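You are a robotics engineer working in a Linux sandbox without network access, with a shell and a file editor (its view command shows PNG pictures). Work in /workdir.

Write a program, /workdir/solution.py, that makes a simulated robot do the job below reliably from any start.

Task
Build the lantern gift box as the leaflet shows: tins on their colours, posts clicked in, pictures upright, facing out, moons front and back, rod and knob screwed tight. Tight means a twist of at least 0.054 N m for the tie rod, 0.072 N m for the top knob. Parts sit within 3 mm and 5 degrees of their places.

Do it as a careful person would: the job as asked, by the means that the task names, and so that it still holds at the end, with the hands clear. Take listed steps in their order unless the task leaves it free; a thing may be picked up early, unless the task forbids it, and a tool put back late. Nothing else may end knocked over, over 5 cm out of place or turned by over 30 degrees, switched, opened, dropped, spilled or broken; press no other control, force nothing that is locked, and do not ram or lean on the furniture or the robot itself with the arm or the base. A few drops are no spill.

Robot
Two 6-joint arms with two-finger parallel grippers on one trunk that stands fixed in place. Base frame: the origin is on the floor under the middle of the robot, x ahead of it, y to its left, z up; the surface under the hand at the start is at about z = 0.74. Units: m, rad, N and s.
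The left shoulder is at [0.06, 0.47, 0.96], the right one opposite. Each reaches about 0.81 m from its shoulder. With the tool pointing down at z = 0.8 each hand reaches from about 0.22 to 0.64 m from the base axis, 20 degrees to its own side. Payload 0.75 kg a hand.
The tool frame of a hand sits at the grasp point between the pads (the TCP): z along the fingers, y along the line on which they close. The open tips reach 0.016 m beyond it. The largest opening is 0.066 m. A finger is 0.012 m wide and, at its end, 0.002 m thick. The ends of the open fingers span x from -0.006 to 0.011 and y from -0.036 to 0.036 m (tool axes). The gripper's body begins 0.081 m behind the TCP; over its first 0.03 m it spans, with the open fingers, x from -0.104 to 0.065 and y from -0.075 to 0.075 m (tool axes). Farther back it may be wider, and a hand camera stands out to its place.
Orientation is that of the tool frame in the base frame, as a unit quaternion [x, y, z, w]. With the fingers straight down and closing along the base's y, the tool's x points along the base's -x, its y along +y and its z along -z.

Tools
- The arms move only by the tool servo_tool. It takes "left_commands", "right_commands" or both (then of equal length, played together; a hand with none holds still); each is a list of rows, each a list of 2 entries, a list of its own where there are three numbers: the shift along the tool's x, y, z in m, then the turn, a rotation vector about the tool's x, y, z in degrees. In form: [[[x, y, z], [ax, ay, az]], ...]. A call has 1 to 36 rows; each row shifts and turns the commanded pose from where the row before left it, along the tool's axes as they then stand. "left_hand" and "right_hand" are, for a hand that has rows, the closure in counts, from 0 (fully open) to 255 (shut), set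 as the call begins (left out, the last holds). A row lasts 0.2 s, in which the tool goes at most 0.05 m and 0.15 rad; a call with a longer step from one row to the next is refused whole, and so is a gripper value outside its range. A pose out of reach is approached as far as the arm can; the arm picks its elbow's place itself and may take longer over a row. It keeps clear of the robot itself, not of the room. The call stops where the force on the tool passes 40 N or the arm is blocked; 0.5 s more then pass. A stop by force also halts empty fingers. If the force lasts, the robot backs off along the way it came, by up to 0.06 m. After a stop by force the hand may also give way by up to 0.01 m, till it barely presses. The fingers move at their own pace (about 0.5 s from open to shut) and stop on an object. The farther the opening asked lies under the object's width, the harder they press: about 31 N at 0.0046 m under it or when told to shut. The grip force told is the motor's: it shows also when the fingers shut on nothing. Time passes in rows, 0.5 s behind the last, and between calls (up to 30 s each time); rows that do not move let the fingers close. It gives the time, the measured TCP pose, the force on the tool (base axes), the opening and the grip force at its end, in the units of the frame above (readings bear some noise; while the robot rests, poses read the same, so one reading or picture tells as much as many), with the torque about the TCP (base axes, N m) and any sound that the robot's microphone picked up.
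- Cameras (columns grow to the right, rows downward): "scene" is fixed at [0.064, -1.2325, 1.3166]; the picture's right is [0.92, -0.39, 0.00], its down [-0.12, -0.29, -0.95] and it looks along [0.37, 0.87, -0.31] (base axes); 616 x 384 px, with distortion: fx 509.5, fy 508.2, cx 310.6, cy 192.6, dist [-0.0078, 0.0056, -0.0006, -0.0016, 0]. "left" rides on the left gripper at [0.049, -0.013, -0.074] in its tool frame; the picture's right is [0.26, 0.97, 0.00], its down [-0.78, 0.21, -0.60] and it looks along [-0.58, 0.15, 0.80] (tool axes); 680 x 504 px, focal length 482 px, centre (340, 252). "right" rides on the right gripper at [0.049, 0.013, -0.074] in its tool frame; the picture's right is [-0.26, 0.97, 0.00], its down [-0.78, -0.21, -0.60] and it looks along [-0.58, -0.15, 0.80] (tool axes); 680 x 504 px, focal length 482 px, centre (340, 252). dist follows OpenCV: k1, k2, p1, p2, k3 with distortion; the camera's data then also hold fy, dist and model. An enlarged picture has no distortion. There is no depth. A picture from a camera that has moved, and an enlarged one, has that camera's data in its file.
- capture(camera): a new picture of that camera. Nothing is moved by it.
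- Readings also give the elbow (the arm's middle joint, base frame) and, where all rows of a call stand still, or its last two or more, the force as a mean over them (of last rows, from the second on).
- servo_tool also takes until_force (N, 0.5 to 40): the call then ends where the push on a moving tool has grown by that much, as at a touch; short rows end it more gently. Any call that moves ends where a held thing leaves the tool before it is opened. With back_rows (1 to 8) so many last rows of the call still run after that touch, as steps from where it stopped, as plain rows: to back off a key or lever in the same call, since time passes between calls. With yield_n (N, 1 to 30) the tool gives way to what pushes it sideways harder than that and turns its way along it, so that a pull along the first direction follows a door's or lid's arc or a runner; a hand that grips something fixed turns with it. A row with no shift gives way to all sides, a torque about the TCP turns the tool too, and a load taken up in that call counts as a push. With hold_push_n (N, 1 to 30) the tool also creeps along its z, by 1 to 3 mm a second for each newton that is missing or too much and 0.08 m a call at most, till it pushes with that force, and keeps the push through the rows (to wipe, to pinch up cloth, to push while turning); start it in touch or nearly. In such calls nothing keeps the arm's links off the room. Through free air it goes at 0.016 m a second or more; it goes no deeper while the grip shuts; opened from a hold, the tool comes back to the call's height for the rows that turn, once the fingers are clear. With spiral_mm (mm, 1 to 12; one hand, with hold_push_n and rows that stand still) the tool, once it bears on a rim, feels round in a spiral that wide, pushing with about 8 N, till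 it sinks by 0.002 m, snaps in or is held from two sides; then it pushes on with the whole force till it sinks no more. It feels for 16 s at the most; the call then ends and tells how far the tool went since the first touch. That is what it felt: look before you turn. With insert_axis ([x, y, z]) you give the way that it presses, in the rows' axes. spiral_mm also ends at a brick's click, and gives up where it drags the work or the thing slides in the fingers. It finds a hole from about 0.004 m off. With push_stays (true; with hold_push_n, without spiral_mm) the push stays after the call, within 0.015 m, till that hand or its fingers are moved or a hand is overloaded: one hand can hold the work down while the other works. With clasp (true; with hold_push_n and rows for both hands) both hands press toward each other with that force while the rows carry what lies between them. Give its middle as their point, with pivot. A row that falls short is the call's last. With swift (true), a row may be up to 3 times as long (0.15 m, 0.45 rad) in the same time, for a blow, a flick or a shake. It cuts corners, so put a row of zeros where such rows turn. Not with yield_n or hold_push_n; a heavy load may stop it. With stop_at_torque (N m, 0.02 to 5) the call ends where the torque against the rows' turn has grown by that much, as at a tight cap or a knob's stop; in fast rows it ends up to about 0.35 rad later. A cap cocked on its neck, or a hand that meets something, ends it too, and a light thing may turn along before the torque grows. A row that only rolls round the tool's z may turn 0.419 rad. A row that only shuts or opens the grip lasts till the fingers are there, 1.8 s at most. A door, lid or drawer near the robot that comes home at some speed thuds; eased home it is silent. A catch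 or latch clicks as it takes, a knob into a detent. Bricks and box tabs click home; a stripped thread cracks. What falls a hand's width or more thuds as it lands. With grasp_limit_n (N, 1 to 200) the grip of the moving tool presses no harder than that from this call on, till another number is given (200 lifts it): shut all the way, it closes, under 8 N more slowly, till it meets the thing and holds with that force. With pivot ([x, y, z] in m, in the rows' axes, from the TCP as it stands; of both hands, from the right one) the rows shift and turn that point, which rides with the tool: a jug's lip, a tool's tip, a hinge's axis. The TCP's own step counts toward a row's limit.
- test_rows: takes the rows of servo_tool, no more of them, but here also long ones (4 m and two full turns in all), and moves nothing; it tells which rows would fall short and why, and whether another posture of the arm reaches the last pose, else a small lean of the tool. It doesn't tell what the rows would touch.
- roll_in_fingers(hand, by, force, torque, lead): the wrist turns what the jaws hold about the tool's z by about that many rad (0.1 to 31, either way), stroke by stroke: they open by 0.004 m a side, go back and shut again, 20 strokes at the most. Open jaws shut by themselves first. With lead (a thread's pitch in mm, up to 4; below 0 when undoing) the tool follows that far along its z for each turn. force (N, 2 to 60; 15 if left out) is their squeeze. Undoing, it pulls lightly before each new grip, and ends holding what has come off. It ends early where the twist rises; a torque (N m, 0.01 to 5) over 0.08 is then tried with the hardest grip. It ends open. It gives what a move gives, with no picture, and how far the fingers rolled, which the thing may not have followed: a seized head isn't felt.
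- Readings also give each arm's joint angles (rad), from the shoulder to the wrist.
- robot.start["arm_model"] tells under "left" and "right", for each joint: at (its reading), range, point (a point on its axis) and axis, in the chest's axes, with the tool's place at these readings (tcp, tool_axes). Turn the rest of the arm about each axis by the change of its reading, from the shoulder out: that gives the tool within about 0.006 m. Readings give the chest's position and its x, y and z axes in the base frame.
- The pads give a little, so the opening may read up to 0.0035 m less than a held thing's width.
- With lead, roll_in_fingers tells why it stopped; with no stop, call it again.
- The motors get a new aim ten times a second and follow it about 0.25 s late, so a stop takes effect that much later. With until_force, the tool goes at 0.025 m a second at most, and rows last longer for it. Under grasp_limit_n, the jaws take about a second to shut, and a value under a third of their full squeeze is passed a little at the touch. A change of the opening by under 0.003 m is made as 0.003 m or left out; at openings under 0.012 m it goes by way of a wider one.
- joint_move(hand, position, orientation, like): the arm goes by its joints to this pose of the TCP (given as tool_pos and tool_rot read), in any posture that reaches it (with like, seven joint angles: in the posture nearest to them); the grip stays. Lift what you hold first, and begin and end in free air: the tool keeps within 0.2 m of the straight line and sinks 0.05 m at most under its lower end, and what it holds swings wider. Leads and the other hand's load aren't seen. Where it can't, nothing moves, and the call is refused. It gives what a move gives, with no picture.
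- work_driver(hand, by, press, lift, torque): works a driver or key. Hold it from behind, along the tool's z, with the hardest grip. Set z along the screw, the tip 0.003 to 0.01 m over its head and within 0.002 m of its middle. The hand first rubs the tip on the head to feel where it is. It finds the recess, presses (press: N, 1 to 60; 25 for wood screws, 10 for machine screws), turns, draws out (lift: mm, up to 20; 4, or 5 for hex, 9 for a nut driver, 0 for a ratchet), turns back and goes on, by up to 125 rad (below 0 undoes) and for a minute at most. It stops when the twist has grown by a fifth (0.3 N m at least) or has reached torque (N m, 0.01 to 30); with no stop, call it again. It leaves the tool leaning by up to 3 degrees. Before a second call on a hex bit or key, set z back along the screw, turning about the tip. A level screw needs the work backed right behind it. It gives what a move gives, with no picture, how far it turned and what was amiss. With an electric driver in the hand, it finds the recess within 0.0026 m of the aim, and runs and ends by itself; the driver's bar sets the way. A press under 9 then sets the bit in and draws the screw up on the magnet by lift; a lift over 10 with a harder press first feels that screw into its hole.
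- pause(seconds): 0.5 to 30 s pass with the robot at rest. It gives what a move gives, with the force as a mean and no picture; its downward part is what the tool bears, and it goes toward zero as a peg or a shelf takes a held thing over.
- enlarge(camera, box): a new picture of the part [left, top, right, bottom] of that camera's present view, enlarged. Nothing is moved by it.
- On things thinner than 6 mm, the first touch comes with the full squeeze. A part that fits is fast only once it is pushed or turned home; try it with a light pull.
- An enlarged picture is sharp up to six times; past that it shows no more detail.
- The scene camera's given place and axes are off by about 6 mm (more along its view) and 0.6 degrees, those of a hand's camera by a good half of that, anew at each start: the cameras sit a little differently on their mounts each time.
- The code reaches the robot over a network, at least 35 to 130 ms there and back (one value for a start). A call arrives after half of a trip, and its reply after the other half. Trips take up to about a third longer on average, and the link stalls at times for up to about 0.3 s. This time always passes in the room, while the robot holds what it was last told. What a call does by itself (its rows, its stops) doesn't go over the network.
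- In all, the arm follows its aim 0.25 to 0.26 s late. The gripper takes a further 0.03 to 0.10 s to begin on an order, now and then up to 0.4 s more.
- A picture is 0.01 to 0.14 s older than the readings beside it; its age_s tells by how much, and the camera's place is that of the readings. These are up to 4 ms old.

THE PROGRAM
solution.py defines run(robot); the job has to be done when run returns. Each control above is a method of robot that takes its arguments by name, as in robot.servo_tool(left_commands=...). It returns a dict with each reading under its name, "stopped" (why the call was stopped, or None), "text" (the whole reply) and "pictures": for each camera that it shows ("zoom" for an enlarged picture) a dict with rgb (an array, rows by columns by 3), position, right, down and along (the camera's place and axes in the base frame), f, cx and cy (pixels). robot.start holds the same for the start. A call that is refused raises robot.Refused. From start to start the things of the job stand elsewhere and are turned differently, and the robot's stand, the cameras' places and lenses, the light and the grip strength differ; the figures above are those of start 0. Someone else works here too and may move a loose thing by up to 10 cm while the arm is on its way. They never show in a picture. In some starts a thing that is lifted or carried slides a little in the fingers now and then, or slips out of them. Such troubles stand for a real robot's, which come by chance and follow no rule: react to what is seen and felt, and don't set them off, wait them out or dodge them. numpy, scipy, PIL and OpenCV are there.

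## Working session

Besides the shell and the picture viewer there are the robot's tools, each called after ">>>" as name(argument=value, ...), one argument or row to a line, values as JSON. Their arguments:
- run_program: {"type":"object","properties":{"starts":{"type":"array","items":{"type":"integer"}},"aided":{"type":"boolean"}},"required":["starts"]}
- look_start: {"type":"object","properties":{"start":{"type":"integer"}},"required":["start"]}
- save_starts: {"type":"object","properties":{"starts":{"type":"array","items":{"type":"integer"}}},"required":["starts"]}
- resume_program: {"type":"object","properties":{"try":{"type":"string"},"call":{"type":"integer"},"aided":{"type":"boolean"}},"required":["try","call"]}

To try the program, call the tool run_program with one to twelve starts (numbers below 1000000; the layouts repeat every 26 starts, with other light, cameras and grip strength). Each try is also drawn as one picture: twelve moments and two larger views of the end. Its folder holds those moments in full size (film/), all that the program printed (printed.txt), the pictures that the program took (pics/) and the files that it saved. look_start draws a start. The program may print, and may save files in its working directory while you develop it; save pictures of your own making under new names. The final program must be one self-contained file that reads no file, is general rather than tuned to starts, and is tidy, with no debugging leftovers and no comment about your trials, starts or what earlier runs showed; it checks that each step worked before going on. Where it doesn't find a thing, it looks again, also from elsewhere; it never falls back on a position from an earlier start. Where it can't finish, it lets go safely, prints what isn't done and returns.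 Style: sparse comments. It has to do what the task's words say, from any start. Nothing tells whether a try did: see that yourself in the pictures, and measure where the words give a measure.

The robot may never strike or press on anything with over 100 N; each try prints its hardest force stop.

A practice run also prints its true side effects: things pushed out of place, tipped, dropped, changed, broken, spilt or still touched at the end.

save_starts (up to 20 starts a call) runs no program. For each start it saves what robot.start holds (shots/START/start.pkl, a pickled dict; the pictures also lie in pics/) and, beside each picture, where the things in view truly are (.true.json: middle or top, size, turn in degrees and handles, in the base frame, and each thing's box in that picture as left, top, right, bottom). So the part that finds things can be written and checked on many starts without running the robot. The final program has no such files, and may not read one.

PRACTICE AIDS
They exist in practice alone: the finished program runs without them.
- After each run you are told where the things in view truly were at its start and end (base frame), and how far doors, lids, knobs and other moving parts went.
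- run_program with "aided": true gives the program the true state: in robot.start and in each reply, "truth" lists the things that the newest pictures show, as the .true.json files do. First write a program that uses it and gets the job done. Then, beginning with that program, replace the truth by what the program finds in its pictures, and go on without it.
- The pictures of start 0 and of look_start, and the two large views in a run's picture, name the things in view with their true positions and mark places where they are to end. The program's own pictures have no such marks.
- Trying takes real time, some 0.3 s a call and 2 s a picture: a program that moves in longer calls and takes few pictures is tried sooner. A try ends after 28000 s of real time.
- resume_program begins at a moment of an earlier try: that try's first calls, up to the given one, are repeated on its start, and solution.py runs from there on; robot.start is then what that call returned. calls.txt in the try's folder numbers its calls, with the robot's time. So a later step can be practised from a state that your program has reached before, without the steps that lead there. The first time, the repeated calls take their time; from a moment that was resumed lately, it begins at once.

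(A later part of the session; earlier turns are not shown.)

```bash
cd /workdir && cat src/d_arm.py
```

```text
# ---------------------------------------------------------------- arms

JOINTS = [0, 1, 3, 4, 5, 6]
FRICTION = np.array([5.5, 11, 5.5, 2, 2, 4]) * 1e-3  # how far each joint trails its command (rad)
STIFFNESS = np.array([110, 270, 240, 20, 37, 10])  # N m / rad
PRESS = 4  # of the fingertips when they wipe (N)
STILL = [[0.0, 0.0, 0.0], [0.0, 0.0, 0.0]]


class Chain:
    """Kinematics of one arm, with the elbow up and the wrist bent down."""

    def __init__(self, start, side):
        model = start["arm_model"][side]
        chest = frame(start["chest position"], np.array(start["chest axes"]).T)
        self.home, self.limits = np.array(model["at"])[JOINTS], np.array(model["range"])[JOINTS]
        self.points = apply(chest, np.array(model["point"])[JOINTS])
        self.axes = unit(np.array(model["axis"])[JOINTS] @ chest[:3, :3].T)
        self.tool = chest @ frame(model["tcp"], Rotation.from_matrix(np.array(model["tool_axes"]).T).as_matrix())
        self.shoulder, self.elbow, self.wrist = self.points[[1, 2, 4]]
        self.back = apply(inv(self.tool), self.wrist)
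        self.lengths = norm(self.elbow - self.shoulder), norm(self.wrist - self.elbow)
        self.sense = np.sign(self.axes[5] @ self.tool[:3, 2])

    def walk(self, q):
        """The tool's pose and each joint's point and axis."""
        R, t, points, axes = np.eye(3), np.zeros(3), [], []
        for p, a, d in zip(self.points, self.axes, q - self.home):
            points.append(R @ p + t)
            axes.append(R @ a)
            R = R @ rot(a * d)
            t = points[-1] - R @ p
        return frame(t, R) @ self.tool, np.array(points), np.array(axes)

    def pose(self, q):
        return self.walk(q)[0]

    def jacobian(self, q, at):
        _, points, axes = self.walk(q)
        return np.c_[np.cross(axes, at - points), axes].T

    def strain(self, q, force, at=None):
        """How far the joints' commands must lie beyond them to push with a force."""
        return self.jacobian(q, self.pose(q)[:3, 3] if at is None else at)[:3].T @ force / STIFFNESS

    def stretch(self, T):
        return norm(apply(T, self.back) - self.shoulder) / sum(self.lengths)

    def solve(self, T, roll=0.0, most=0.985):
        """The joint angles for a tool pose, with the last one near roll; None if out of reach."""
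        if self.stretch(T) > most:
            return None
        a, (l1, l2), d = self.axes, self.lengths, np.zeros(6)
        now, goal = self.wrist - self.shoulder, apply(T, self.back) - self.shoulder
        bend = [np.arccos(np.clip((v @ v - l1 ** 2 - l2 ** 2) / (2 * l1 * l2), -1, 1)) for v in (now, goal)]
        d[0], d[2] = turn_about(a[0], now, goal), bend[1] - bend[0]
        bent = self.elbow - self.shoulder + rot(a[2] * d[2]) @ (self.wrist - self.elbow)
        d[1] = turn_about(a[1], bent, rot(-a[0] * d[0]) @ goal)
        rest = (rot(a[0] * d[0]) @ rot(a[1] * (d[1] + d[2]))).T @ T[:3, :3] @ self.tool[:3, :3].T
        d[4] = angle(a[3], rest @ a[5]) - angle(a[3], a[5])
        d[3] = turn_about(a[3], rot(a[4] * d[4]) @ a[5], rest @ a[5])
        d[5] = turn_about(a[5], a[4], rot(-a[4] * d[4]) @ rot(-a[3] * d[3]) @ rest @ a[4])
        q = self.home + d
        q[5] = roll + wrap(q[5] - roll)
        spare = min(np.min(q - self.limits[:, 0]), np.min(self.limits[:, 1] - q), q[4] - 0.03, 2.17 - abs(q[3]))
        return q if spare > (0.17 if most < 0.99 else 0.1) else None


def pose_of(picture):
    axes = np.c_[picture["right"], picture["down"], picture["along"]]
    return frame(picture["position"], Rotation.from_matrix(axes).as_matrix())


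class Arm:
    """An arm as it truly stands: its readings, put right by the joint offsets that the pictures show."""

    def __init__(self, robot, side):
        self.robot, self.side, self.chain = robot, side, Chain(robot.start, side)
        self.sign = 1 if side == "left" else -1
        self.offsets, self.sag = np.zeros(6), np.zeros(6)
        self.load = self.mate = self.aimed = None
        self.snapped = False
        self.hand = Body(side + " hand")
        self.links = [Body(side + " link", link_shape()) for _ in range(2)]
        self.read(robot.start)
        self.command = self.reading.copy()
        self.mount = inv(self.chain.pose(self.reading)) @ pose_of(robot.start["pictures"][side])
        self.camera = Body(side + " camera", camera_shape(), self.mount, self.hand)
        self.bodies = [self.hand, self.camera] + self.links

    def read(self, reply):
        def get(name):
            return np.array(reply[f"{self.side}_{name}"], float)
        told = frame(get("tool_pos"), Rotation.from_quat(get("tool_rot")).as_matrix())
        q = get("joint angles")[JOINTS]
        T, sigma = self.chain.pose(q), spread(0.25, 0.08)
        J = self.chain.jacobian(q, T[:3, 3]) / sigma[:, None]
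        miss = np.r_[told[:3, 3] - T[:3, 3], rotvec(told @ inv(T))] / sigma
        self.reading = q + np.linalg.solve(J.T @ J + np.eye(6) / 0.0006 ** 2, J.T @ miss)
        self.force = get("mean force" if self.side + "_mean force" in reply else "wrist_force")
        self.opening, self.torque = float(get("opening")), get("torque")
        self.hand.shape = hand_shape(round(self.opening / MM))
        self.update()

    def update(self):
        self.q = self.reading + self.offsets
        self.hand.T, points, axes = self.chain.walk(self.q)
        for link, T in zip(self.links, self.link_poses(points, axes)):
            link.T = T

    @staticmethod
    def link_poses(points, axes):
        along = unit([points[2] - points[1], points[4] - points[2]])
        return [frame(p, np.c_[np.cross(axes[1], z), axes[1], z]) for p, z in zip(points[1:3], along)]

    def ghost(self, q):
        """The arm's bodies as they would stand at other joint angles."""
        T, points, axes = self.chain.walk(q)
        return [Body("ghost", b.shape, P) for b, P in zip(self.bodies, [T, T @ self.camera.T] + self.link_poses(points, axes))]

    @property
    def pose(self):
        return self.chain.pose(self.q)

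    @property
    def wound(self):
        """How far the hand is rolled clockwise from the middle of its range."""
        return self.chain.sense * self.reading[5]

    def heading(self, point):
        """The direction from the shoulder to a point, in degrees."""
        return turn_about(EZ, EX, point - self.chain.shoulder) / DEG

    def solve(self, T, near=None):
        q = self.chain.solve(T, (self.q if near is None else near)[5], 0.996)
        if q is None:
            raise Trouble(f"the {self.side} arm can't reach there")
        return q

    def sweep(self, poses, roll=0.0, most=0.97):
        """Joint angles for as many of these poses as the arm reaches in one go."""
        path = []
        for T in poses:
            q = self.chain.solve(T, path[-1][5] if path else roll, most)
            if q is None:
                break
            path.append(q)
        return path

    def call(self, tool, **arguments):
        SPENT[0] -= time.time()  #dbg
        try:
            self.reply = getattr(self.robot, tool)(**arguments)
        except self.robot.Refused as refusal:
            raise Trouble(f"the robot refused a move ({refusal})") from None
        SPENT[0] += time.time()  #dbg
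        self.read(self.reply)
        self.mate.read(self.reply)
        self.snapped |= "snap" in self.reply["text"]
        trace(self, tool, arguments, self.reply)  #dbg
        for arm in (self, self.mate):
            if arm.load is not None and (arm.opening < 0.4 * arm.load.width or f"({arm.side} hand): the held thing left" in self.reply["text"]):
                part, arm.load, self.aimed = arm.load, None, None
                part.attach(None)
                self.rebase()
                raise Missing(part, "slipped from the fingers")
        return self.reply

    def rebase(self):
        """After a stop the command lies at the measured pose, where the arm's weight bears on its friction."""
        self.command, self.sag = self.reading.copy(), -FRICTION * [0, 1, 1, 0, 0, 0]

    def send(self, rows, **options):
        for i in range(0, len(rows), 36):
            reply = self.call("servo_tool", **{self.side + "_commands": rows[i:i + 36]}, **options)
            if reply["stopped"] or ("out of reach" in reply["text"] and "short by 0.0 m and 0.0" not in reply["text"]):
                self.rebase()
                return reply["stopped"] or "out of reach"
        return None

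    def follow(self, path, still=1, pace=1.0, extra=0.0, boldness=1.0, touching=False, **options):
        """Goes along a joint path, the commands running ahead by what friction makes each joint trail.

        When touching, the path goes on from the last one's end, however far the arm was held back from that.
        """
        rows, command = [], self.command + extra
        last, slack = self.q, np.clip((self.command - self.reading - self.sag) / FRICTION, -1, 1)
        if touching and self.aimed is not None:
            last, slack = self.aimed
        T, travel = self.chain.pose(self.command), np.zeros(6)
        for q in path:
            step = np.where(np.abs(q - last) > 0.0009, q - last, 0)
            edge = np.where(step == 0, slack, np.sign(step) * np.maximum(boldness, np.sign(step) * slack))
            command = command + step + (edge - slack) * FRICTION
            last, slack, travel = last + step, edge, travel + np.abs(step)
            goal = self.chain.pose(command)
            rows += rows_between(T, goal, pace)
            T = goal
        stopped = self.send(rows + [STILL] * still, **options)
        self.aimed = (last, slack) if touching and not stopped else None
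        if self.aimed is not None:
            self.command = command
        elif not stopped:
            slack = np.where(travel > 0.03, slack, np.clip(slack + (last - self.q) / FRICTION, -1, 1))
            self.command = self.reading + np.clip(command - self.reading, -0.06, 0.06)
            self.sag = self.command - self.reading - slack * FRICTION
        return stopped

    def ease(self):
        """Stops pushing: the command comes back to where the arm stands."""
        command = self.reading + self.sag
        if not self.send(rows_between(self.chain.pose(self.command), self.chain.pose(command), 0.1) + [STILL]):
            self.command = command
        self.aimed = None

    def strain(self, force, at=None):
        return self.chain.strain(self.q, force, at)

    def line(self, T, step=0.02):
        """The joint path that takes the tool straight to a pose."""
        start = self.pose
        change = untwist(inv(start) @ T)
        n = int(max(norm(change[:3]) / step, norm(change[3:]) / (step * 5))) + 1
        path = [self.q]
        for k in range(n):
            path.append(self.solve(blend(start, T, (k + 1) / n), path[-1]))
        return path[1:]

    def move(self, T, step=0.02, **options):
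        return self.follow(self.line(T, step), **options)

    def lift(self, height, start=None, step=0.01, still=0):
        """Goes straight up from a pose, as far as the arm reaches."""
        start = self.pose if start is None else start
        heights = np.linspace(0, height, int(height / step) + 2)[1:]
        self.follow(self.sweep([shifted(start, EZ * h) for h in heights], self.q[5], 0.996), still=max(still, 1))

    def settle(self, T, at=None, within=(1.0, 1.0, 1.5), tries=6):
        """Corrects the pose till the point `at` of the goal is met within so many mm."""
        at = T[:3, 3] if at is None else at
        goal, extra = self.solve(T), 0.0
        for n in range(tries + 1):
            miss = apply(self.pose @ inv(T), at) - at
            if n == tries or (norm(miss / MM / within) < 1 and norm(rotvec(self.pose @ inv(T))) < 1.0 * DEG):
                note("      settle", n, miss / MM, rotvec(self.pose @ inv(T)) / DEG)  #dbg
                return miss
            before = self.q
            if self.follow([goal], still=2, extra=extra, boldness=0.8):
                raise Trouble(f"the {self.side} arm met something")
            stuck = (np.abs(goal - self.q) > 0.002) & (np.abs(self.q - before) < 0.001)
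            extra = stuck * np.sign(goal - self.q) * FRICTION * 0.3

    def drag(self, path):
        """Pulls something along a joint path, and then a little harder each time till it has caught up."""
        end, lead, stopped = self.chain.pose(path[-1]), np.zeros(3), self.follow(path, still=2, touching=True)
        for _ in range(8):
            lag = (end - self.pose)[:3, 3] * [1, 1, 0]
            note("dragged", stopped, self.force, (end - self.pose)[:3, 3] / MM, rotvec(end @ inv(self.pose)) / DEG)  #dbg
            if stopped or norm(lag) < 0.0035:
                return
            lead += unit(lag) * min(norm(lag), 0.005)
            stopped = self.follow([self.solve(shifted(end, lead))], still=2, touching=True)

    def touch(self, q):
        """Feels down for what lies under the fingertips at these joint angles."""
        for height in (0.035, 0.008):
            self.settle(shifted(self.chain.pose(q), EZ * height), within=(2, 2, 4), tries=3)
        sag = self.sag
        self.follow([], still=12, hold_push_n=PRESS)
        note("   touched", (self.pose - self.chain.pose(q))[:3, 3] / MM, self.force)  #dbg
        self.command, self.sag = self.reading + sag + FRICTION * np.sign(self.strain(-EZ)) * [0, 1, 1, 0, 0, 0], sag

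    def wipe(self, path):
        """Follows a path pressing lightly on what lies under it, and lifts off."""
        self.touch(path[0])
        sag = self.sag
        self.follow([q + self.q - path[0] for q in path[1:]], still=2, pace=0.15, touching=True, hold_push_n=PRESS)
        note("   wiped", (self.pose - self.chain.pose(path[-1]))[:3, 3] / MM, self.force)  #dbg
        self.lift(0.04)
        self.command, self.sag = self.command + sag - self.sag, sag

    def roll(self, turn, drop=0.0, pace=0.35, **options):
        """Rolls the hand about its fingers, clockwise as seen from the wrist."""
        n = int(abs(turn) / pace) + 1
        goal = self.solve(self.chain.pose(self.command) @ frame(EZ * drop, rot(EZ * turn)), self.command + self.chain.sense * turn)
        stopped = self.send([[[0.0, 0.0, drop / n], [0.0, 0.0, turn / n / DEG]]] * n, **options)
        if not stopped:
            self.command = goal
        self.aimed = None
        return stopped

    def grip(self, opening, force=200):
        counts = int(np.clip(255 * (1 - opening / 0.066), 0, 255))
        self.send([STILL] * (3 if force == 200 else 6), grasp_limit_n=force, **{self.side + "_hand": counts})

    def capture(self, keep=False):
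        """A view that rides on the hand or, to be kept, stays where it was taken."""
        CALLS[0] += 1  #dbg
        SPENT[1] -= time.time()  #dbg
        picture = self.robot.capture(camera=self.side)["pictures"][self.side]
        SPENT[1] += time.time()  #dbg
        hand, camera = self.ghost(self.q)[:2]
        return View(picture, camera, [hand]) if keep else View(picture, self.camera)


def rows_between(A, B, pace=1.0):
    change = untwist(inv(A) @ B)
    n = int(max(norm(change[:3]) / 0.045, norm(change[3:]) / 0.14) / pace) + 1
    poses = [blend(A, B, k / n) for k in range(n + 1)]
    steps = [untwist(inv(a) @ b) for a, b in zip(poses, poses[1:])]
    return [[step[:3].tolist(), (step[3:] / DEG).tolist()] for step in steps]


class Calibration:
    """Joint offsets, camera mounts and landmark poses from the places where the cameras saw the landmarks."""

    def __init__(self, arms):
        self.arms, self.sightings, self.marks = arms, [], {}
        self.mounts = {arm: (arm.camera.T.copy(), np.diag(spread((3.5, 3.5, 5), 0.35) ** 2)) for arm in arms}

    def add(self, arm, body, covariance):
        mark = self.marks.setdefault(body, Body(body.name, T=body.pose.copy()))
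        self.sightings.append((arm, arm.reading.copy(), mark, inv(body.pose) @ arm.camera.pose, covariance))

    def knows(self, arm):
        return any(sighting[0] is arm for sighting in self.sightings)

    def count(self, arm, body):
        return sum(sighting[0] is arm and sighting[2] is self.marks.get(body) for sighting in self.sightings)

    def forget(self, body):
        """What was seen of the body still counts, but says nothing of where it is from now on."""
        self.marks.pop(body, None)

    def solve(self):
        marks = list(dict.fromkeys(s[2] for s in self.sightings))
        size = 24 + 6 * len(marks)
        for _ in range(5):
            H, g, misses = np.zeros((size, size)), np.zeros(size), []

            def term(miss, covariance, blocks, robust=False):
                J, W = np.zeros((6, size)), np.linalg.inv(covariance)
                for i, block in blocks:
                    J[:, i:i + 6] = block
                W = W / (1 + robust * miss @ W @ miss / 20)
                H[:] += J.T @ W @ J
                g[:] -= J.T @ W @ miss
            for k, arm in enumerate(self.arms):
                mount, covariance = self.mounts[arm]
                term(arm.offsets, np.diag(np.array([1.2, 1, 1, 2.5, 2.5, 3]) * DEG) ** 2, [(12 * k, np.eye(6))])
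                term(untwist(inv(mount) @ arm.camera.T), covariance, [(12 * k + 6, np.eye(6))])
            for k, mark in enumerate(marks):
                flat = level(*mark.place[:2], TABLE + FEET * (mark.name == "base"), yaw_of(mark.T))
                term(untwist(inv(flat) @ mark.T), np.diag(spread((500, 500, 1), (0.1, 0.1, 90)) ** 2), [(24 + 6 * k, np.eye(6))])
            for arm, reading, mark, seen, covariance in self.sightings:
                q = reading + arm.offsets
                camera = arm.chain.pose(q) @ arm.camera.T
                J = np.kron(np.eye(2), camera[:3, :3].T) @ arm.chain.jacobian(q, camera[:3, 3])
                noise = covariance + J @ J.T * 0.0006 ** 2 + np.diag(spread(0.15, 0.02) ** 2)
                miss, i = untwist(inv(mark.T @ seen) @ camera), 12 * self.arms.index(arm)
                term(miss, noise, [(i, J), (i + 6, np.eye(6)), (24 + 6 * marks.index(mark), -adjoint(inv(seen)))], _ > 1)
                misses.append(miss @ np.linalg.solve(noise, miss))  #dbg
            steps = np.linalg.solve(H, g).reshape(-1, 6)
            for k, arm in enumerate(self.arms):
                arm.offsets = arm.offsets + steps[2 * k]
                arm.camera.T = arm.camera.T @ twist(steps[2 * k + 1])
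            for mark, step in zip(marks, steps[4:]):
                mark.T = mark.T @ twist(step)
        self.misses = np.array(misses)  #dbg
        for arm in self.arms:
            arm.update()
        for body, mark in self.marks.items():
            body.T = mark.T.copy()
```

```bash
cd /workdir && sed -n 1,400p src/g_job.py
```

```text
# ---------------------------------------------------------------- the job

BENCH = np.array([0.28, 0.002])  # where both hands reach the box with their fingers upright
SPOTS = ((0.29, 0.22), (0.29, 0.28), (0.25, 0.25), (0.33, 0.25))  # free table beside it
CLEARINGS = ((0.31, 0.21), (0.31, 0.29), (0.31, 0.38), (0.46, -0.02), (0.44, -0.06))  # for fallen parts; both hands reach the last two


class Mouth:
    """Where a corner of a held part, its toe, enters a hole. Poses are mm and degrees from there, x toward the toe."""

    def __init__(self, arm, part, base, toe, depth, heading=None):
        self.arm, self.part, self.base = arm, part, base
        self.toe = level(*np.array(toe) * MM, np.arctan2(toe[1], toe[0]) if heading is None else heading)
        self.entry = shifted(part.goal, EZ * depth * MM) @ self.toe
        self.last, self.path = None, []

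    @property
    def pose(self):
        return self.base.pose @ self.entry

    @property
    def state(self):
        return untwist(inv(self.pose) @ self.part.pose @ self.toe) / spread(1, 1)

    def tool(self, *x):
        return self.pose @ twist(np.r_[x, np.zeros(6 - len(x))] * spread(1, 1)) @ inv(self.part.T @ self.toe)

    def hover(self, *x):
        self.arm.move(self.tool(*x), 0.005, still=2)
        self.arm.settle(self.tool(*x), self.pose[:3, 3], (1.2, 1.2, 2), 3)
        self.last = np.r_[self.state, 0, 0, 0]

    def push(self, *x, force=(0, 0, 0), wait=True, step=3.0):
        """Steers the toe toward a pose, with the arm's springs set to press it on with a force (N)."""
        x = np.r_[x, np.zeros(6 - len(x)), force]
        n = int(np.abs((x - self.last) * [1, 1, 1, 1, 1, 1, 3, 3, 1]).max() / step) + 1
        for y in np.linspace(self.last, x, n + 1)[1:]:
            strain = self.arm.strain(self.pose[:3, :3] @ y[6:], apply(self.pose, y[:3] * MM))
            self.path.append(self.arm.solve(self.tool(*y[:6])) + strain)
        self.last = x
        if wait:
            path, self.path = self.path, []
            if self.arm.follow(path, still=1, touching=True):
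                self.last = np.r_[self.state, 0, 0, 0]
            note("      push", x[:6], x[6:], "->", self.state, self.arm.force)  #dbg
        return self.state

    def wiggle(self, z, enough):
        """Pushes down, and to all sides in turn, till the toe has sunk far enough."""
        back = -3 * unit(self.push(0, 0, z, force=(0, 0, -1.5))[:2])
        for R in (np.eye(3), *quarters()[1:], 1.7 * np.eye(3)):
            if self.state[2] > enough:
                x, y = R[:2, :2] @ back
                self.push(x, y, z, force=(0.2 * x, 0.2 * y, -1.5))
        return self.state[2] <= enough

    def glide(self, depths):
        """Lets the part down in stages, as long as it runs freely."""
        for z in depths:
            sag = self.arm.sag
            stopped = self.arm.move(self.tool(0, 0, z), 0.006)
            note("      slide", self.state, self.arm.force)  #dbg
            if stopped or self.state[2] > z + 6:
                self.arm.sag = self.arm.sag if stopped else sag
                self.arm.ease()
                return

    def withdraw(self, height):
        self.arm.ease()
        self.arm.lift((height - min(self.state[2], 0)) * MM, step=0.004, still=3)


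def way_through(*stops):
    return [blend(a, b, s) for a, b in zip(stops, stops[1:])
            for s in np.linspace(0, 1, int(norm(untwist(inv(a) @ b) * [1, 1, 1, 0, 0, 0.15]) / 0.012) + 2)[1:]]


class Job(Kit):
    def reach_for(self, arms, body, holds, poses, tilts=(10, 20, 30, 36, 44)):
        """Goes over the best of the holds (cost, the fingertips' place, width) to drag a body by from the first pose through the rest."""
        grips = []
        for arm, (cost, hold, width), tilt in itertools.product(arms, holds, tilts):
            R = hold[:3, :3] @ aim(0, tilt * DEG)
            G = frame(hold[:3, 3] - R @ FINGERTIP, R)
            path = arm.sweep([shifted(poses[0], EZ * 0.04) @ G] + [shifted(T @ G, EZ * 0.002) for T in poses])
            share = (len(path) - 2) / (len(poses) - 1)
            if arm.load is None and share > 0.3 and self.gap(arm, path[1], [body, *arm.mate.bodies], width + 0.02) > 0.002:
                cost += tilt + 20 * np.abs(path)[:, 3].max() + 100 * arms.index(arm) + (share < 1) * (150 - 100 * share)
                grips.append((cost, arm, G, width, path))
        if not grips:
            raise Trouble(f"the {body.name} is out of reach")
        _, arm, G, width, path = min(grips, key=lambda g: g[0])
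        note("   hold", arm.side, G[:3, 3] / MM, G[:3, 2], len(path) - 1, len(poses))  #dbg
        self.rest(arm.mate)
        arm.grip(width + 0.025)
        self.travel(arm, path[0])
        return arm, G, width, path

    def slide(self, arms, body, holds, poses):
        """Pinches a body and drags it over the table through these poses."""
        start = body.T
        arm, G, width, path = self.reach_for(arms, body, holds, [start] + poses)
        self.confirm(arm, body)
        arm.settle(shifted(start @ G, EZ * 0.026), within=(2, 2, 3))
        arm.move(start @ G, 0.005)
        arm.settle(start @ G, within=(2, 2, 1.5))
        arm.grip(0.0)
        note("pinch", arm.opening, arm.force)  #dbg
        if abs(arm.opening - width) > 0.008:
            raise Missing(body, "isn't between the fingers")
        self.calibration.forget(body)
        try:
            arm.drag(path[2:])
        finally:
            T = arm.pose @ inv(G)
            body.T = level(*T[:2, 3], start[2, 3], yaw_of(T))
        arm.ease()
        arm.grip(width + 0.02)
        arm.lift(0.05)
        arm.grip(0.066)

    def way_to_bench(self):
        """Poses of the base on its way along the rack to the bench."""
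        base, start = self.base, self.base.T
        square_on = yaw_of(start) - wrap(yaw_of(start) - yaw_of(self.rack.T), np.pi / 2)
        end = level(*BENCH, TABLE + FEET, yaw_of(start) - wrap(yaw_of(start), np.pi / 2))
        x = apply(inv(self.rack.T), start[:3, 3])[0]
        skin = base.shape.skin[base.shape.skin[:, 2] > 0.01]

        def lane(y):
            return [level(*apply(self.rack.T, (at, y, 0))[:2], TABLE + FEET, square_on) for at in (x - 0.02, min(x - 0.03, -0.225))]

        def risk(poses):
            room = [min(b.shape.gap(apply(inv(b.pose) @ T, skin), 0.03) for b in self.things if not b.rides_on(base)) for T in poses]
            return np.sum(np.exp(-np.array(room) / 0.005) + 0.01)
        return min([way_through(start, end)] + [way_through(start, *lane(y), end) for y in np.arange(-0.24, -0.3, -0.01)], key=risk)

    def place_base(self, within=0.007):
        """Slides the base to the bench, by the web between two wells or by something on it, and measures it there."""
        base, turns = self.base, [frame(R=R) for R in quarters()]
        for attempt in range(3):
            if norm(base.place[:2] - BENCH) < (0.007 if attempt else within) and abs(wrap(yaw_of(base.T), np.pi / 2)) < 7 * DEG:
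                return
            holds = [(3 * side, A @ frame(np.array([side * WELL, 0, DECK - 9]) * MM), 0.017) for A in turns for side in (-1, 1)]
            holds += [(40 * (1 + (part.name == "tin")), part.T @ frame(EZ * (part.shape.skin[:, 2].max() - 0.02)) @ A, part.width)
                      for part in self.family(base, ("base", "panel")) for A in turns]
            self.slide([self.right, self.left], base, holds, self.way_to_bench())
            for arm in (self.right, self.left):
                if arm.load is None:
                    self.rest(arm.mate)
                    looks = [((-70 * arm.sign,), 0.28, (15,)), ((-130 * arm.sign, -120 * arm.sign), 0.28, (10,))]
                    self.calibrate(arm, base, self.family(base, ["panel"]), EZ * DECK * MM, looks, 1)
            note("   bench", base.place / MM, yaw_of(base.T) / DEG)  #dbg

    def slide_rack(self, goal):
        """Slides the rack by the web between two of its empty holes."""
        webs = [(-y / 5, frame(np.array([TIN_SLOTS[0][0], y, RACK_TOP - 7]) * MM), 0.025) for y in (-68, 0, 68)]
        self.slide([self.left], self.rack, webs, way_through(self.rack.T, goal))
        self.relocate(self.rack)
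        note("   rack at", self.rack.place / MM, yaw_of(self.rack.T) / DEG, "for", goal[:2, 3] / MM, yaw_of(goal) / DEG)  #dbg

    def bring_rack(self, panel, grips):
        """Draws the rack nearer and turns it a little, if the panel is beyond the arm's reach."""
        rack, arm = self.rack, self.left

        def stretch(T, panel):
            return min(arm.chain.stretch(shifted(T @ panel.slot @ G, EZ * 0.03)) for G in grips)
        for attempt in range(3):
            if panel.parent is not rack or stretch(rack.T, panel) < 0.972:
                return
            self.rack_home = rack.T if self.rack_home is None else self.rack_home
            shifts = sorted(itertools.product(range(0, -120, -5), range(0, 100, 5)), key=norm)
            goals = (level(*rack.place[:2] + np.array(shift) * MM, TABLE, 15 * DEG) for shift in shifts)
            goal = next((T for T in goals if all(stretch(T, other) < 0.95 for other in self.panels if other.parent is rack)
                         and self.base.shape.gap(apply(inv(self.base.T) @ T, rack.shape.skin), 0.03) > 0.02), None)
            if goal is None:
                raise Trouble("the panels are out of reach")
            self.slide_rack(goal)

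    def return_rack(self):
        for attempt in range(3):
            if self.rack_home is None or norm(untwist(inv(self.rack_home) @ self.rack.T) / spread(20, 12)) < 1:
                return
            self.slide_rack(self.rack_home)

    def grasp(self, arm, part, G, opening, axial=False):
        T = part.pose @ G
        back = (-T[:3, 2] if axial else EZ) * (apply(part.pose, part.shape.skin)[:, 2].max() - T[2, 3] + 0.026)
        arm.grip(opening)
        self.travel(arm, arm.solve(shifted(T, back), np.zeros(6)))
        self.confirm(arm, part)
        T = part.pose @ G
        arm.settle(shifted(T, back), within=(1.5, 1.5, 6), tries=3)
        arm.move(T, 0.01, still=2)
        arm.settle(T, within=(1.5, 1.5, 3), tries=3)
        before = arm.pose  #dbg
        arm.grip(0.0)
        note("   gripped", arm.opening / MM, untwist(inv(before) @ arm.pose) / spread(1, 1))  #dbg
        if not 0.4 * part.width < arm.opening < part.width + 0.004:
            raise Missing(part, "isn't between the fingers")

    @staticmethod
    def shut_on(arm, pose, G):
        """The pose in the hand of a part that stood so, once the fingers have centred it."""
        return twist(untwist(inv(arm.pose) @ pose @ G) * [1, 0, 1, 0, 1, 0]) @ inv(G)

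    def take(self, arm, part, options, opening, lifts, release=None, axial=False):
        """Picks a part up by the best of the options; gives the grip and the place that go with it."""
        G, place = self.choose(arm, part, options, opening, lifts, release)
        self.grasp(arm, part, G, opening, axial)
        part.origin, stocked = part.pose, part.parent is self.rack
        part.parent, part.T, arm.load = arm.hand, self.shut_on(arm, part.origin, G), part
        arm.lift(lifts[0])
        if not stocked:
            self.back_off(arm)
        return G, place

    def hold(self, arm, part, options, opening, lifts, release=None):
        """Gets a part into the hand, with a grip that serves to build it in."""
        if arm.load is None or part.grip is None:
            self.stand(part)
            part.grip, place = self.take(arm, part, options, opening, lifts, release)
            part.goal = inv(self.base.pose) @ place
        elif self.has_slid(part):
            self.regrip(arm, part)

    def stand(self, part):
        """Sees to it that a part stands free and upright."""
        for arm in self.arms:
            if arm.load is part:
                self.put_down(arm, part, part.origin)
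        for attempt in range(4):
            if part.pose[2, 2] > 0.95:
                if part.parent is None:
                    part.T = part.T @ level(0, 0, 0, wrap(yaw_of(part.T), np.pi / 2) - yaw_of(part.T))
                return
            try:
                self.turn_up(self.left, part)
            except NoGrip:
                self.turn_up(self.right, part)
        raise Trouble(f"the {part.name} won't stand")

    def turn_up(self, arm, part):
        """Takes a lying part with the hand tilted one way, and stands it on the table with the hand tilted the other.

        Where there is no room for that, it is laid down where there is.
        """
        radius, length, opening = part.width / 2, part.shape.skin[:, 2].max(), part.width + 0.02
        roll = turn_about(part.T[:3, 2], part.T[:3, 0], 0.05 * rot(EZ * (arm.heading(part.place) + 4 * self.stray) * DEG)[:, 0] - EZ)
        part.T = part.T @ level(0, 0, 0, roll - wrap(roll, np.pi / 2) * (part.name == "post"))

        def grip(share, tilt, roll, side=0.0):
            R = aim(0, tilt * DEG, roll * DEG)
            dip = 0.01 * R[0, 2] + 0.005 * abs(R[0, 0])
            pad = EZ * share * length - EX * max(0, dip - radius + 0.001)
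            return level(0, 0, 0, side * DEG) @ frame(pad - R @ (FINGERTIP - EZ * 0.01), R)

        def room(numbers):
            q = arm.chain.solve(shifted(part.T, EZ * 0.006) @ grip(*numbers), 0.0, 0.98)
            return -1 if q is None else self.gap(arm, q, arm.mate.bodies, opening, 0.006)
        plain = list(itertools.product((0.3, 0.5, 0.7, 0.85), (10, 25, 38, 48, 58, 70, 90, 110, 130), (0, 180), [0]))
        odd = self.dice.uniform((0.12, 10, 0, -35), (0.88, 150, 2, 35), (1200, 4)) * (1, 1, 1, part.name != "post")
        odd[:, 2] = odd[:, 2] // 1 * 180
        grips = [(300 * abs(x[0] - 0.55) * length + 0.3 * abs(x[1] - 55) + abs(x[3]), grip(*x)) for x in plain + sorted(odd, key=room)[-16:]]
        places = []
        for spot, yaw in itertools.product(CLEARINGS if arm is self.left else CLEARINGS[-2:], range(0, 360, 30)):
            standing = level(*spot, TABLE, yaw * DEG)
            lying = standing @ frame(EZ * radius, rot(EY * np.pi / 2)) @ frame(-EZ * length / 2)
            ease = max(self.ease_of(self.left, [shifted(lying, EZ * 0.006) @ grip(0.5, 53, roll)], [part], opening) for roll in (0, 180))
            places += [(cost + 10 * self.whim(), T) for cost, T in ((0, standing), (300 - 20 * ease, lying))
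                       if cost < 400 and self.room_for(part, T, 0.03) > 0.02]
        options = [(a + b, G, T) for a, G in grips for b, T in places if (T @ G)[2, 2] < -0.3]
        part.grip = None
        self.put_down(arm, part, self.take(arm, part, options, opening, (0.05, 0.04))[1])

    def has_slid(self, part):
        change = untwist(part.T @ part.grip)
        return norm(change[:3]) > 0.011 or norm(change[3:]) > {"rod": 2.5, "knob": 6}.get(part.name, 9) * DEG

    def mind(self, arm, part, floor=0.0):
        if self.watch(arm, part, floor) < 0.35:
            raise Trouble(f"the {part.name} doesn't show in the fingers")
        if self.has_slid(part):
            raise Trouble(f"the {part.name} has slid in the fingers")

    def regrip(self, arm, part, stance=np.eye(4)):
        """Stands the part on the table, where the loosened fingers keep it upright while they go over to its grip."""
        held, G, opening = stance @ inv(part.T), stance @ part.grip, part.width + 0.011
        spots = [level(x, y, TABLE, yaw * DEG) for x, y in SPOTS for yaw in range(-180, 180, 30)] if arm is self.left else [part.origin]
        spot = max(spots, key=lambda S: self.ease_of(arm, [shifted(S, EZ * 0.035) @ held] + [S @ blend(held, G, s) for s in (0, 0.5, 1)], opening=opening)
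                   + self.room_for(part, S @ stance, 0.02) / MM + self.whim())
        note("   spot", spot[:3, 3], yaw_of(spot) / DEG)  #dbg
        self.travel(arm, arm.solve(shifted(spot, EZ * 0.035) @ held, np.zeros(6)))
        arm.grip(0.0, 10)
        arm.move(shifted(spot, -EZ * 0.001) @ held, 0.005, still=2)
        stood = part.pose @ inv(stance)
        note("   stood", untwist(inv(spot) @ stood) / spread(1, 1), arm.force)  #dbg
        spot = level(*stood[:2, 3], spot[2, 3], yaw_of(stood))
        arm.ease()
        if part.name in ("post", "rod"):
            arm.grip(0.0, 4)
        else:
            arm.grip(opening)
        arm.move(spot @ G, 0.01, still=2)
        arm.settle(spot @ G, within=(1.5, 1.5, 2), tries=3)
        part.T = self.shut_on(arm, spot, G) @ stance
        arm.grip(0.0)
        arm.lift(0.03)

    def put_down(self, arm, part, place):
        T = shifted(place, EZ * -0.001) @ inv(part.T)
        self.travel(arm, arm.solve(shifted(T, EZ * 0.035), np.zeros(6)))
        arm.settle(shifted(T, EZ * 0.025), T[:3, 3], tries=2)
        arm.move(T, 0.005, still=2)
        arm.settle(T, place[:3, 3], (3, 3, 1.5), 2)
        arm.ease()
        part.parent, part.T, arm.load = None, place, None
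        arm.grip(part.width + 0.025)
        arm.lift(0.05)

    def release(self, arm, part, opening, lift):
        T = arm.pose
        arm.ease()
        arm.load = None
        part.parent, part.T = self.base, part.goal
        arm.grip(opening)
        arm.lift(lift, T)
        if not self.seated(arm.mate, part):
            raise Missing(part, "isn't in its place")

    def observe(self, arm, points, poses, stay=True):
        """Puts the other hand's camera where it sees the points and stays out of the way of these poses."""
        closing = np.arctan2(poses[0][1, 1], poses[0][0, 1]) / DEG
        azimuths = sorted(range(20, 170, 10), key=lambda a: abs(wrap(arm.sign * a - closing, 180)) + 0.6 * abs(a - 90))
        ghosts = [body for T in poses for body in arm.ghost(arm.solve(T, np.zeros(6)))]
        if arm.mate.opening < 0.05:
            arm.mate.grip(0.066)
        waiting = arm.q
        self.travel(arm.mate, self.viewpoint(arm.mate, points, arm.sign * np.array(azimuths), (0.27, 0.32, 0.38), (15, 25, 5),
                                             (arm.load,), ghosts, stay and not self.stray), still=4)
        if np.abs(arm.q - waiting).max() > 0.05:
            self.travel(arm, waiting, make_way=False)

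    def ease_of(self, arm, poses, ignore=(), opening=None):
        """Room and comfort of the arm at these poses; higher is better."""
        joints = [arm.chain.solve(T, 0.0, 0.98) for T in poses]
        if any(q is None for q in joints):
            return -np.inf
        return min(self.gap(arm, q, [*ignore, *arm.mate.bodies], opening, 0.01, False) / MM
                   - abs(q[3]) - 3 * arm.chain.stretch(T) - 4 * max(0, 0.7 - q[4]) - 20 * max(0, abs(q[5]) - 2.4) for q, T in zip(joints, poses))

    def lead_in(self, arm, part, depth, toes, lean, dip):
        """Dips a leaning part's lowest corner into its hole, draws it against the wall, and rights it there."""
        mouth = max((Mouth(arm, part, self.base, toe, depth) for toe in toes),
                    key=lambda m: self.ease_of(arm, [m.tool(-4.5, 0, 32, 0, lean), m.tool(0, 0, 0, 0, lean)], [self.base])
                    + self.whim())
        note("   lean toward", mouth.pose[:3, 0])  #dbg
        hole = apply(self.base.pose @ part.goal, EZ * depth * MM)
        points = [hole + EZ * z + 0.008 * np.array([a, b, 0]) for a, b in CORNERS for z in (0.002, 0.025, 0.05)]
        self.travel(arm, arm.solve(mouth.tool(-4.5, 0, 32, 0, lean), np.zeros(6)))
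        self.observe(arm, points, [mouth.tool(5, 0, -3, 0, lean), mouth.tool(0, 0, -depth), arm.pose])
        aside = 0.0
        for attempt in range(4):
            self.mind(arm, part)
            mouth.hover(-4.5, 0, 5, 0, lean)
            mouth.push(-4.5, 0, -dip, 0, lean)
            mouth.push(0, 0, -dip - 0.5, 0, lean, wait=False)
            for push in (1.2, 2.2, 3.2):
                if mouth.push(0, 0, -dip - 0.5, 0, lean, force=(push, 0, -1.5))[0] > -1.5:
                    break
            if norm(mouth.state[:2]) < 7:
                mouth.push(0, 0, -dip - 1, 0, 0.7 * lean, force=(1.5, 0, -3.5), wait=False)
                mouth.push(0, aside, -dip - 2, force=(1.5, 0, -3.5), wait=False)
                for sway in ((0, -2), (2, 0), (-2, 0), (0, 2), (0, -3.5)):
                    state = mouth.push(0, aside, -8, *sway, force=(0.8, 0, -3))
                    if norm(state[:2]) > 10:
                        break
                    if state[2] < -5:
                        return mouth
                    aside = np.clip(aside - 0.25 * state[1], -4, 4)
            mouth.withdraw(20)
        raise Trouble(f"the {part.name} doesn't go in")

    def place_tin(self, i):
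        arm, tin = self.left, self.tins[i]
        if tin.parent is self.base:
            return
        grips = [(tilt - 2 * depth, frame(EZ * (TIN_HEIGHT - depth) * MM, aim(heading * DEG, tilt * DEG)))
                 for heading in (-60, -30, 0, 30) for tilt in (5, 15, 25) for depth in (12, 22)]
        places = [self.base.pose @ level(*self.wells[i], k * np.pi / 4) for k in range(8)]
        self.hold(arm, tin, [(*grip, place) for grip in grips for place in places], 0.056, (0.04, 0.1), 0.05)
        mouth = self.lead_in(arm, tin, WELL_DEPTH, [rot(EZ * k * np.pi / 4) @ (20, 0, 0) for k in range(8)], 10, 4)
        mouth.push(0, 0, -WELL_DEPTH, force=(0, 0, -2))
        self.watch(arm, tin)
        note("   seen", mouth.state)  #dbg
        if norm(mouth.state[:2]) > 3.5 or mouth.state[2] > 3 - WELL_DEPTH:
            raise Trouble("a tin doesn't sink into its well")
        self.release(arm, tin, 0.05, 0.06)

    def place_post(self, i):
```

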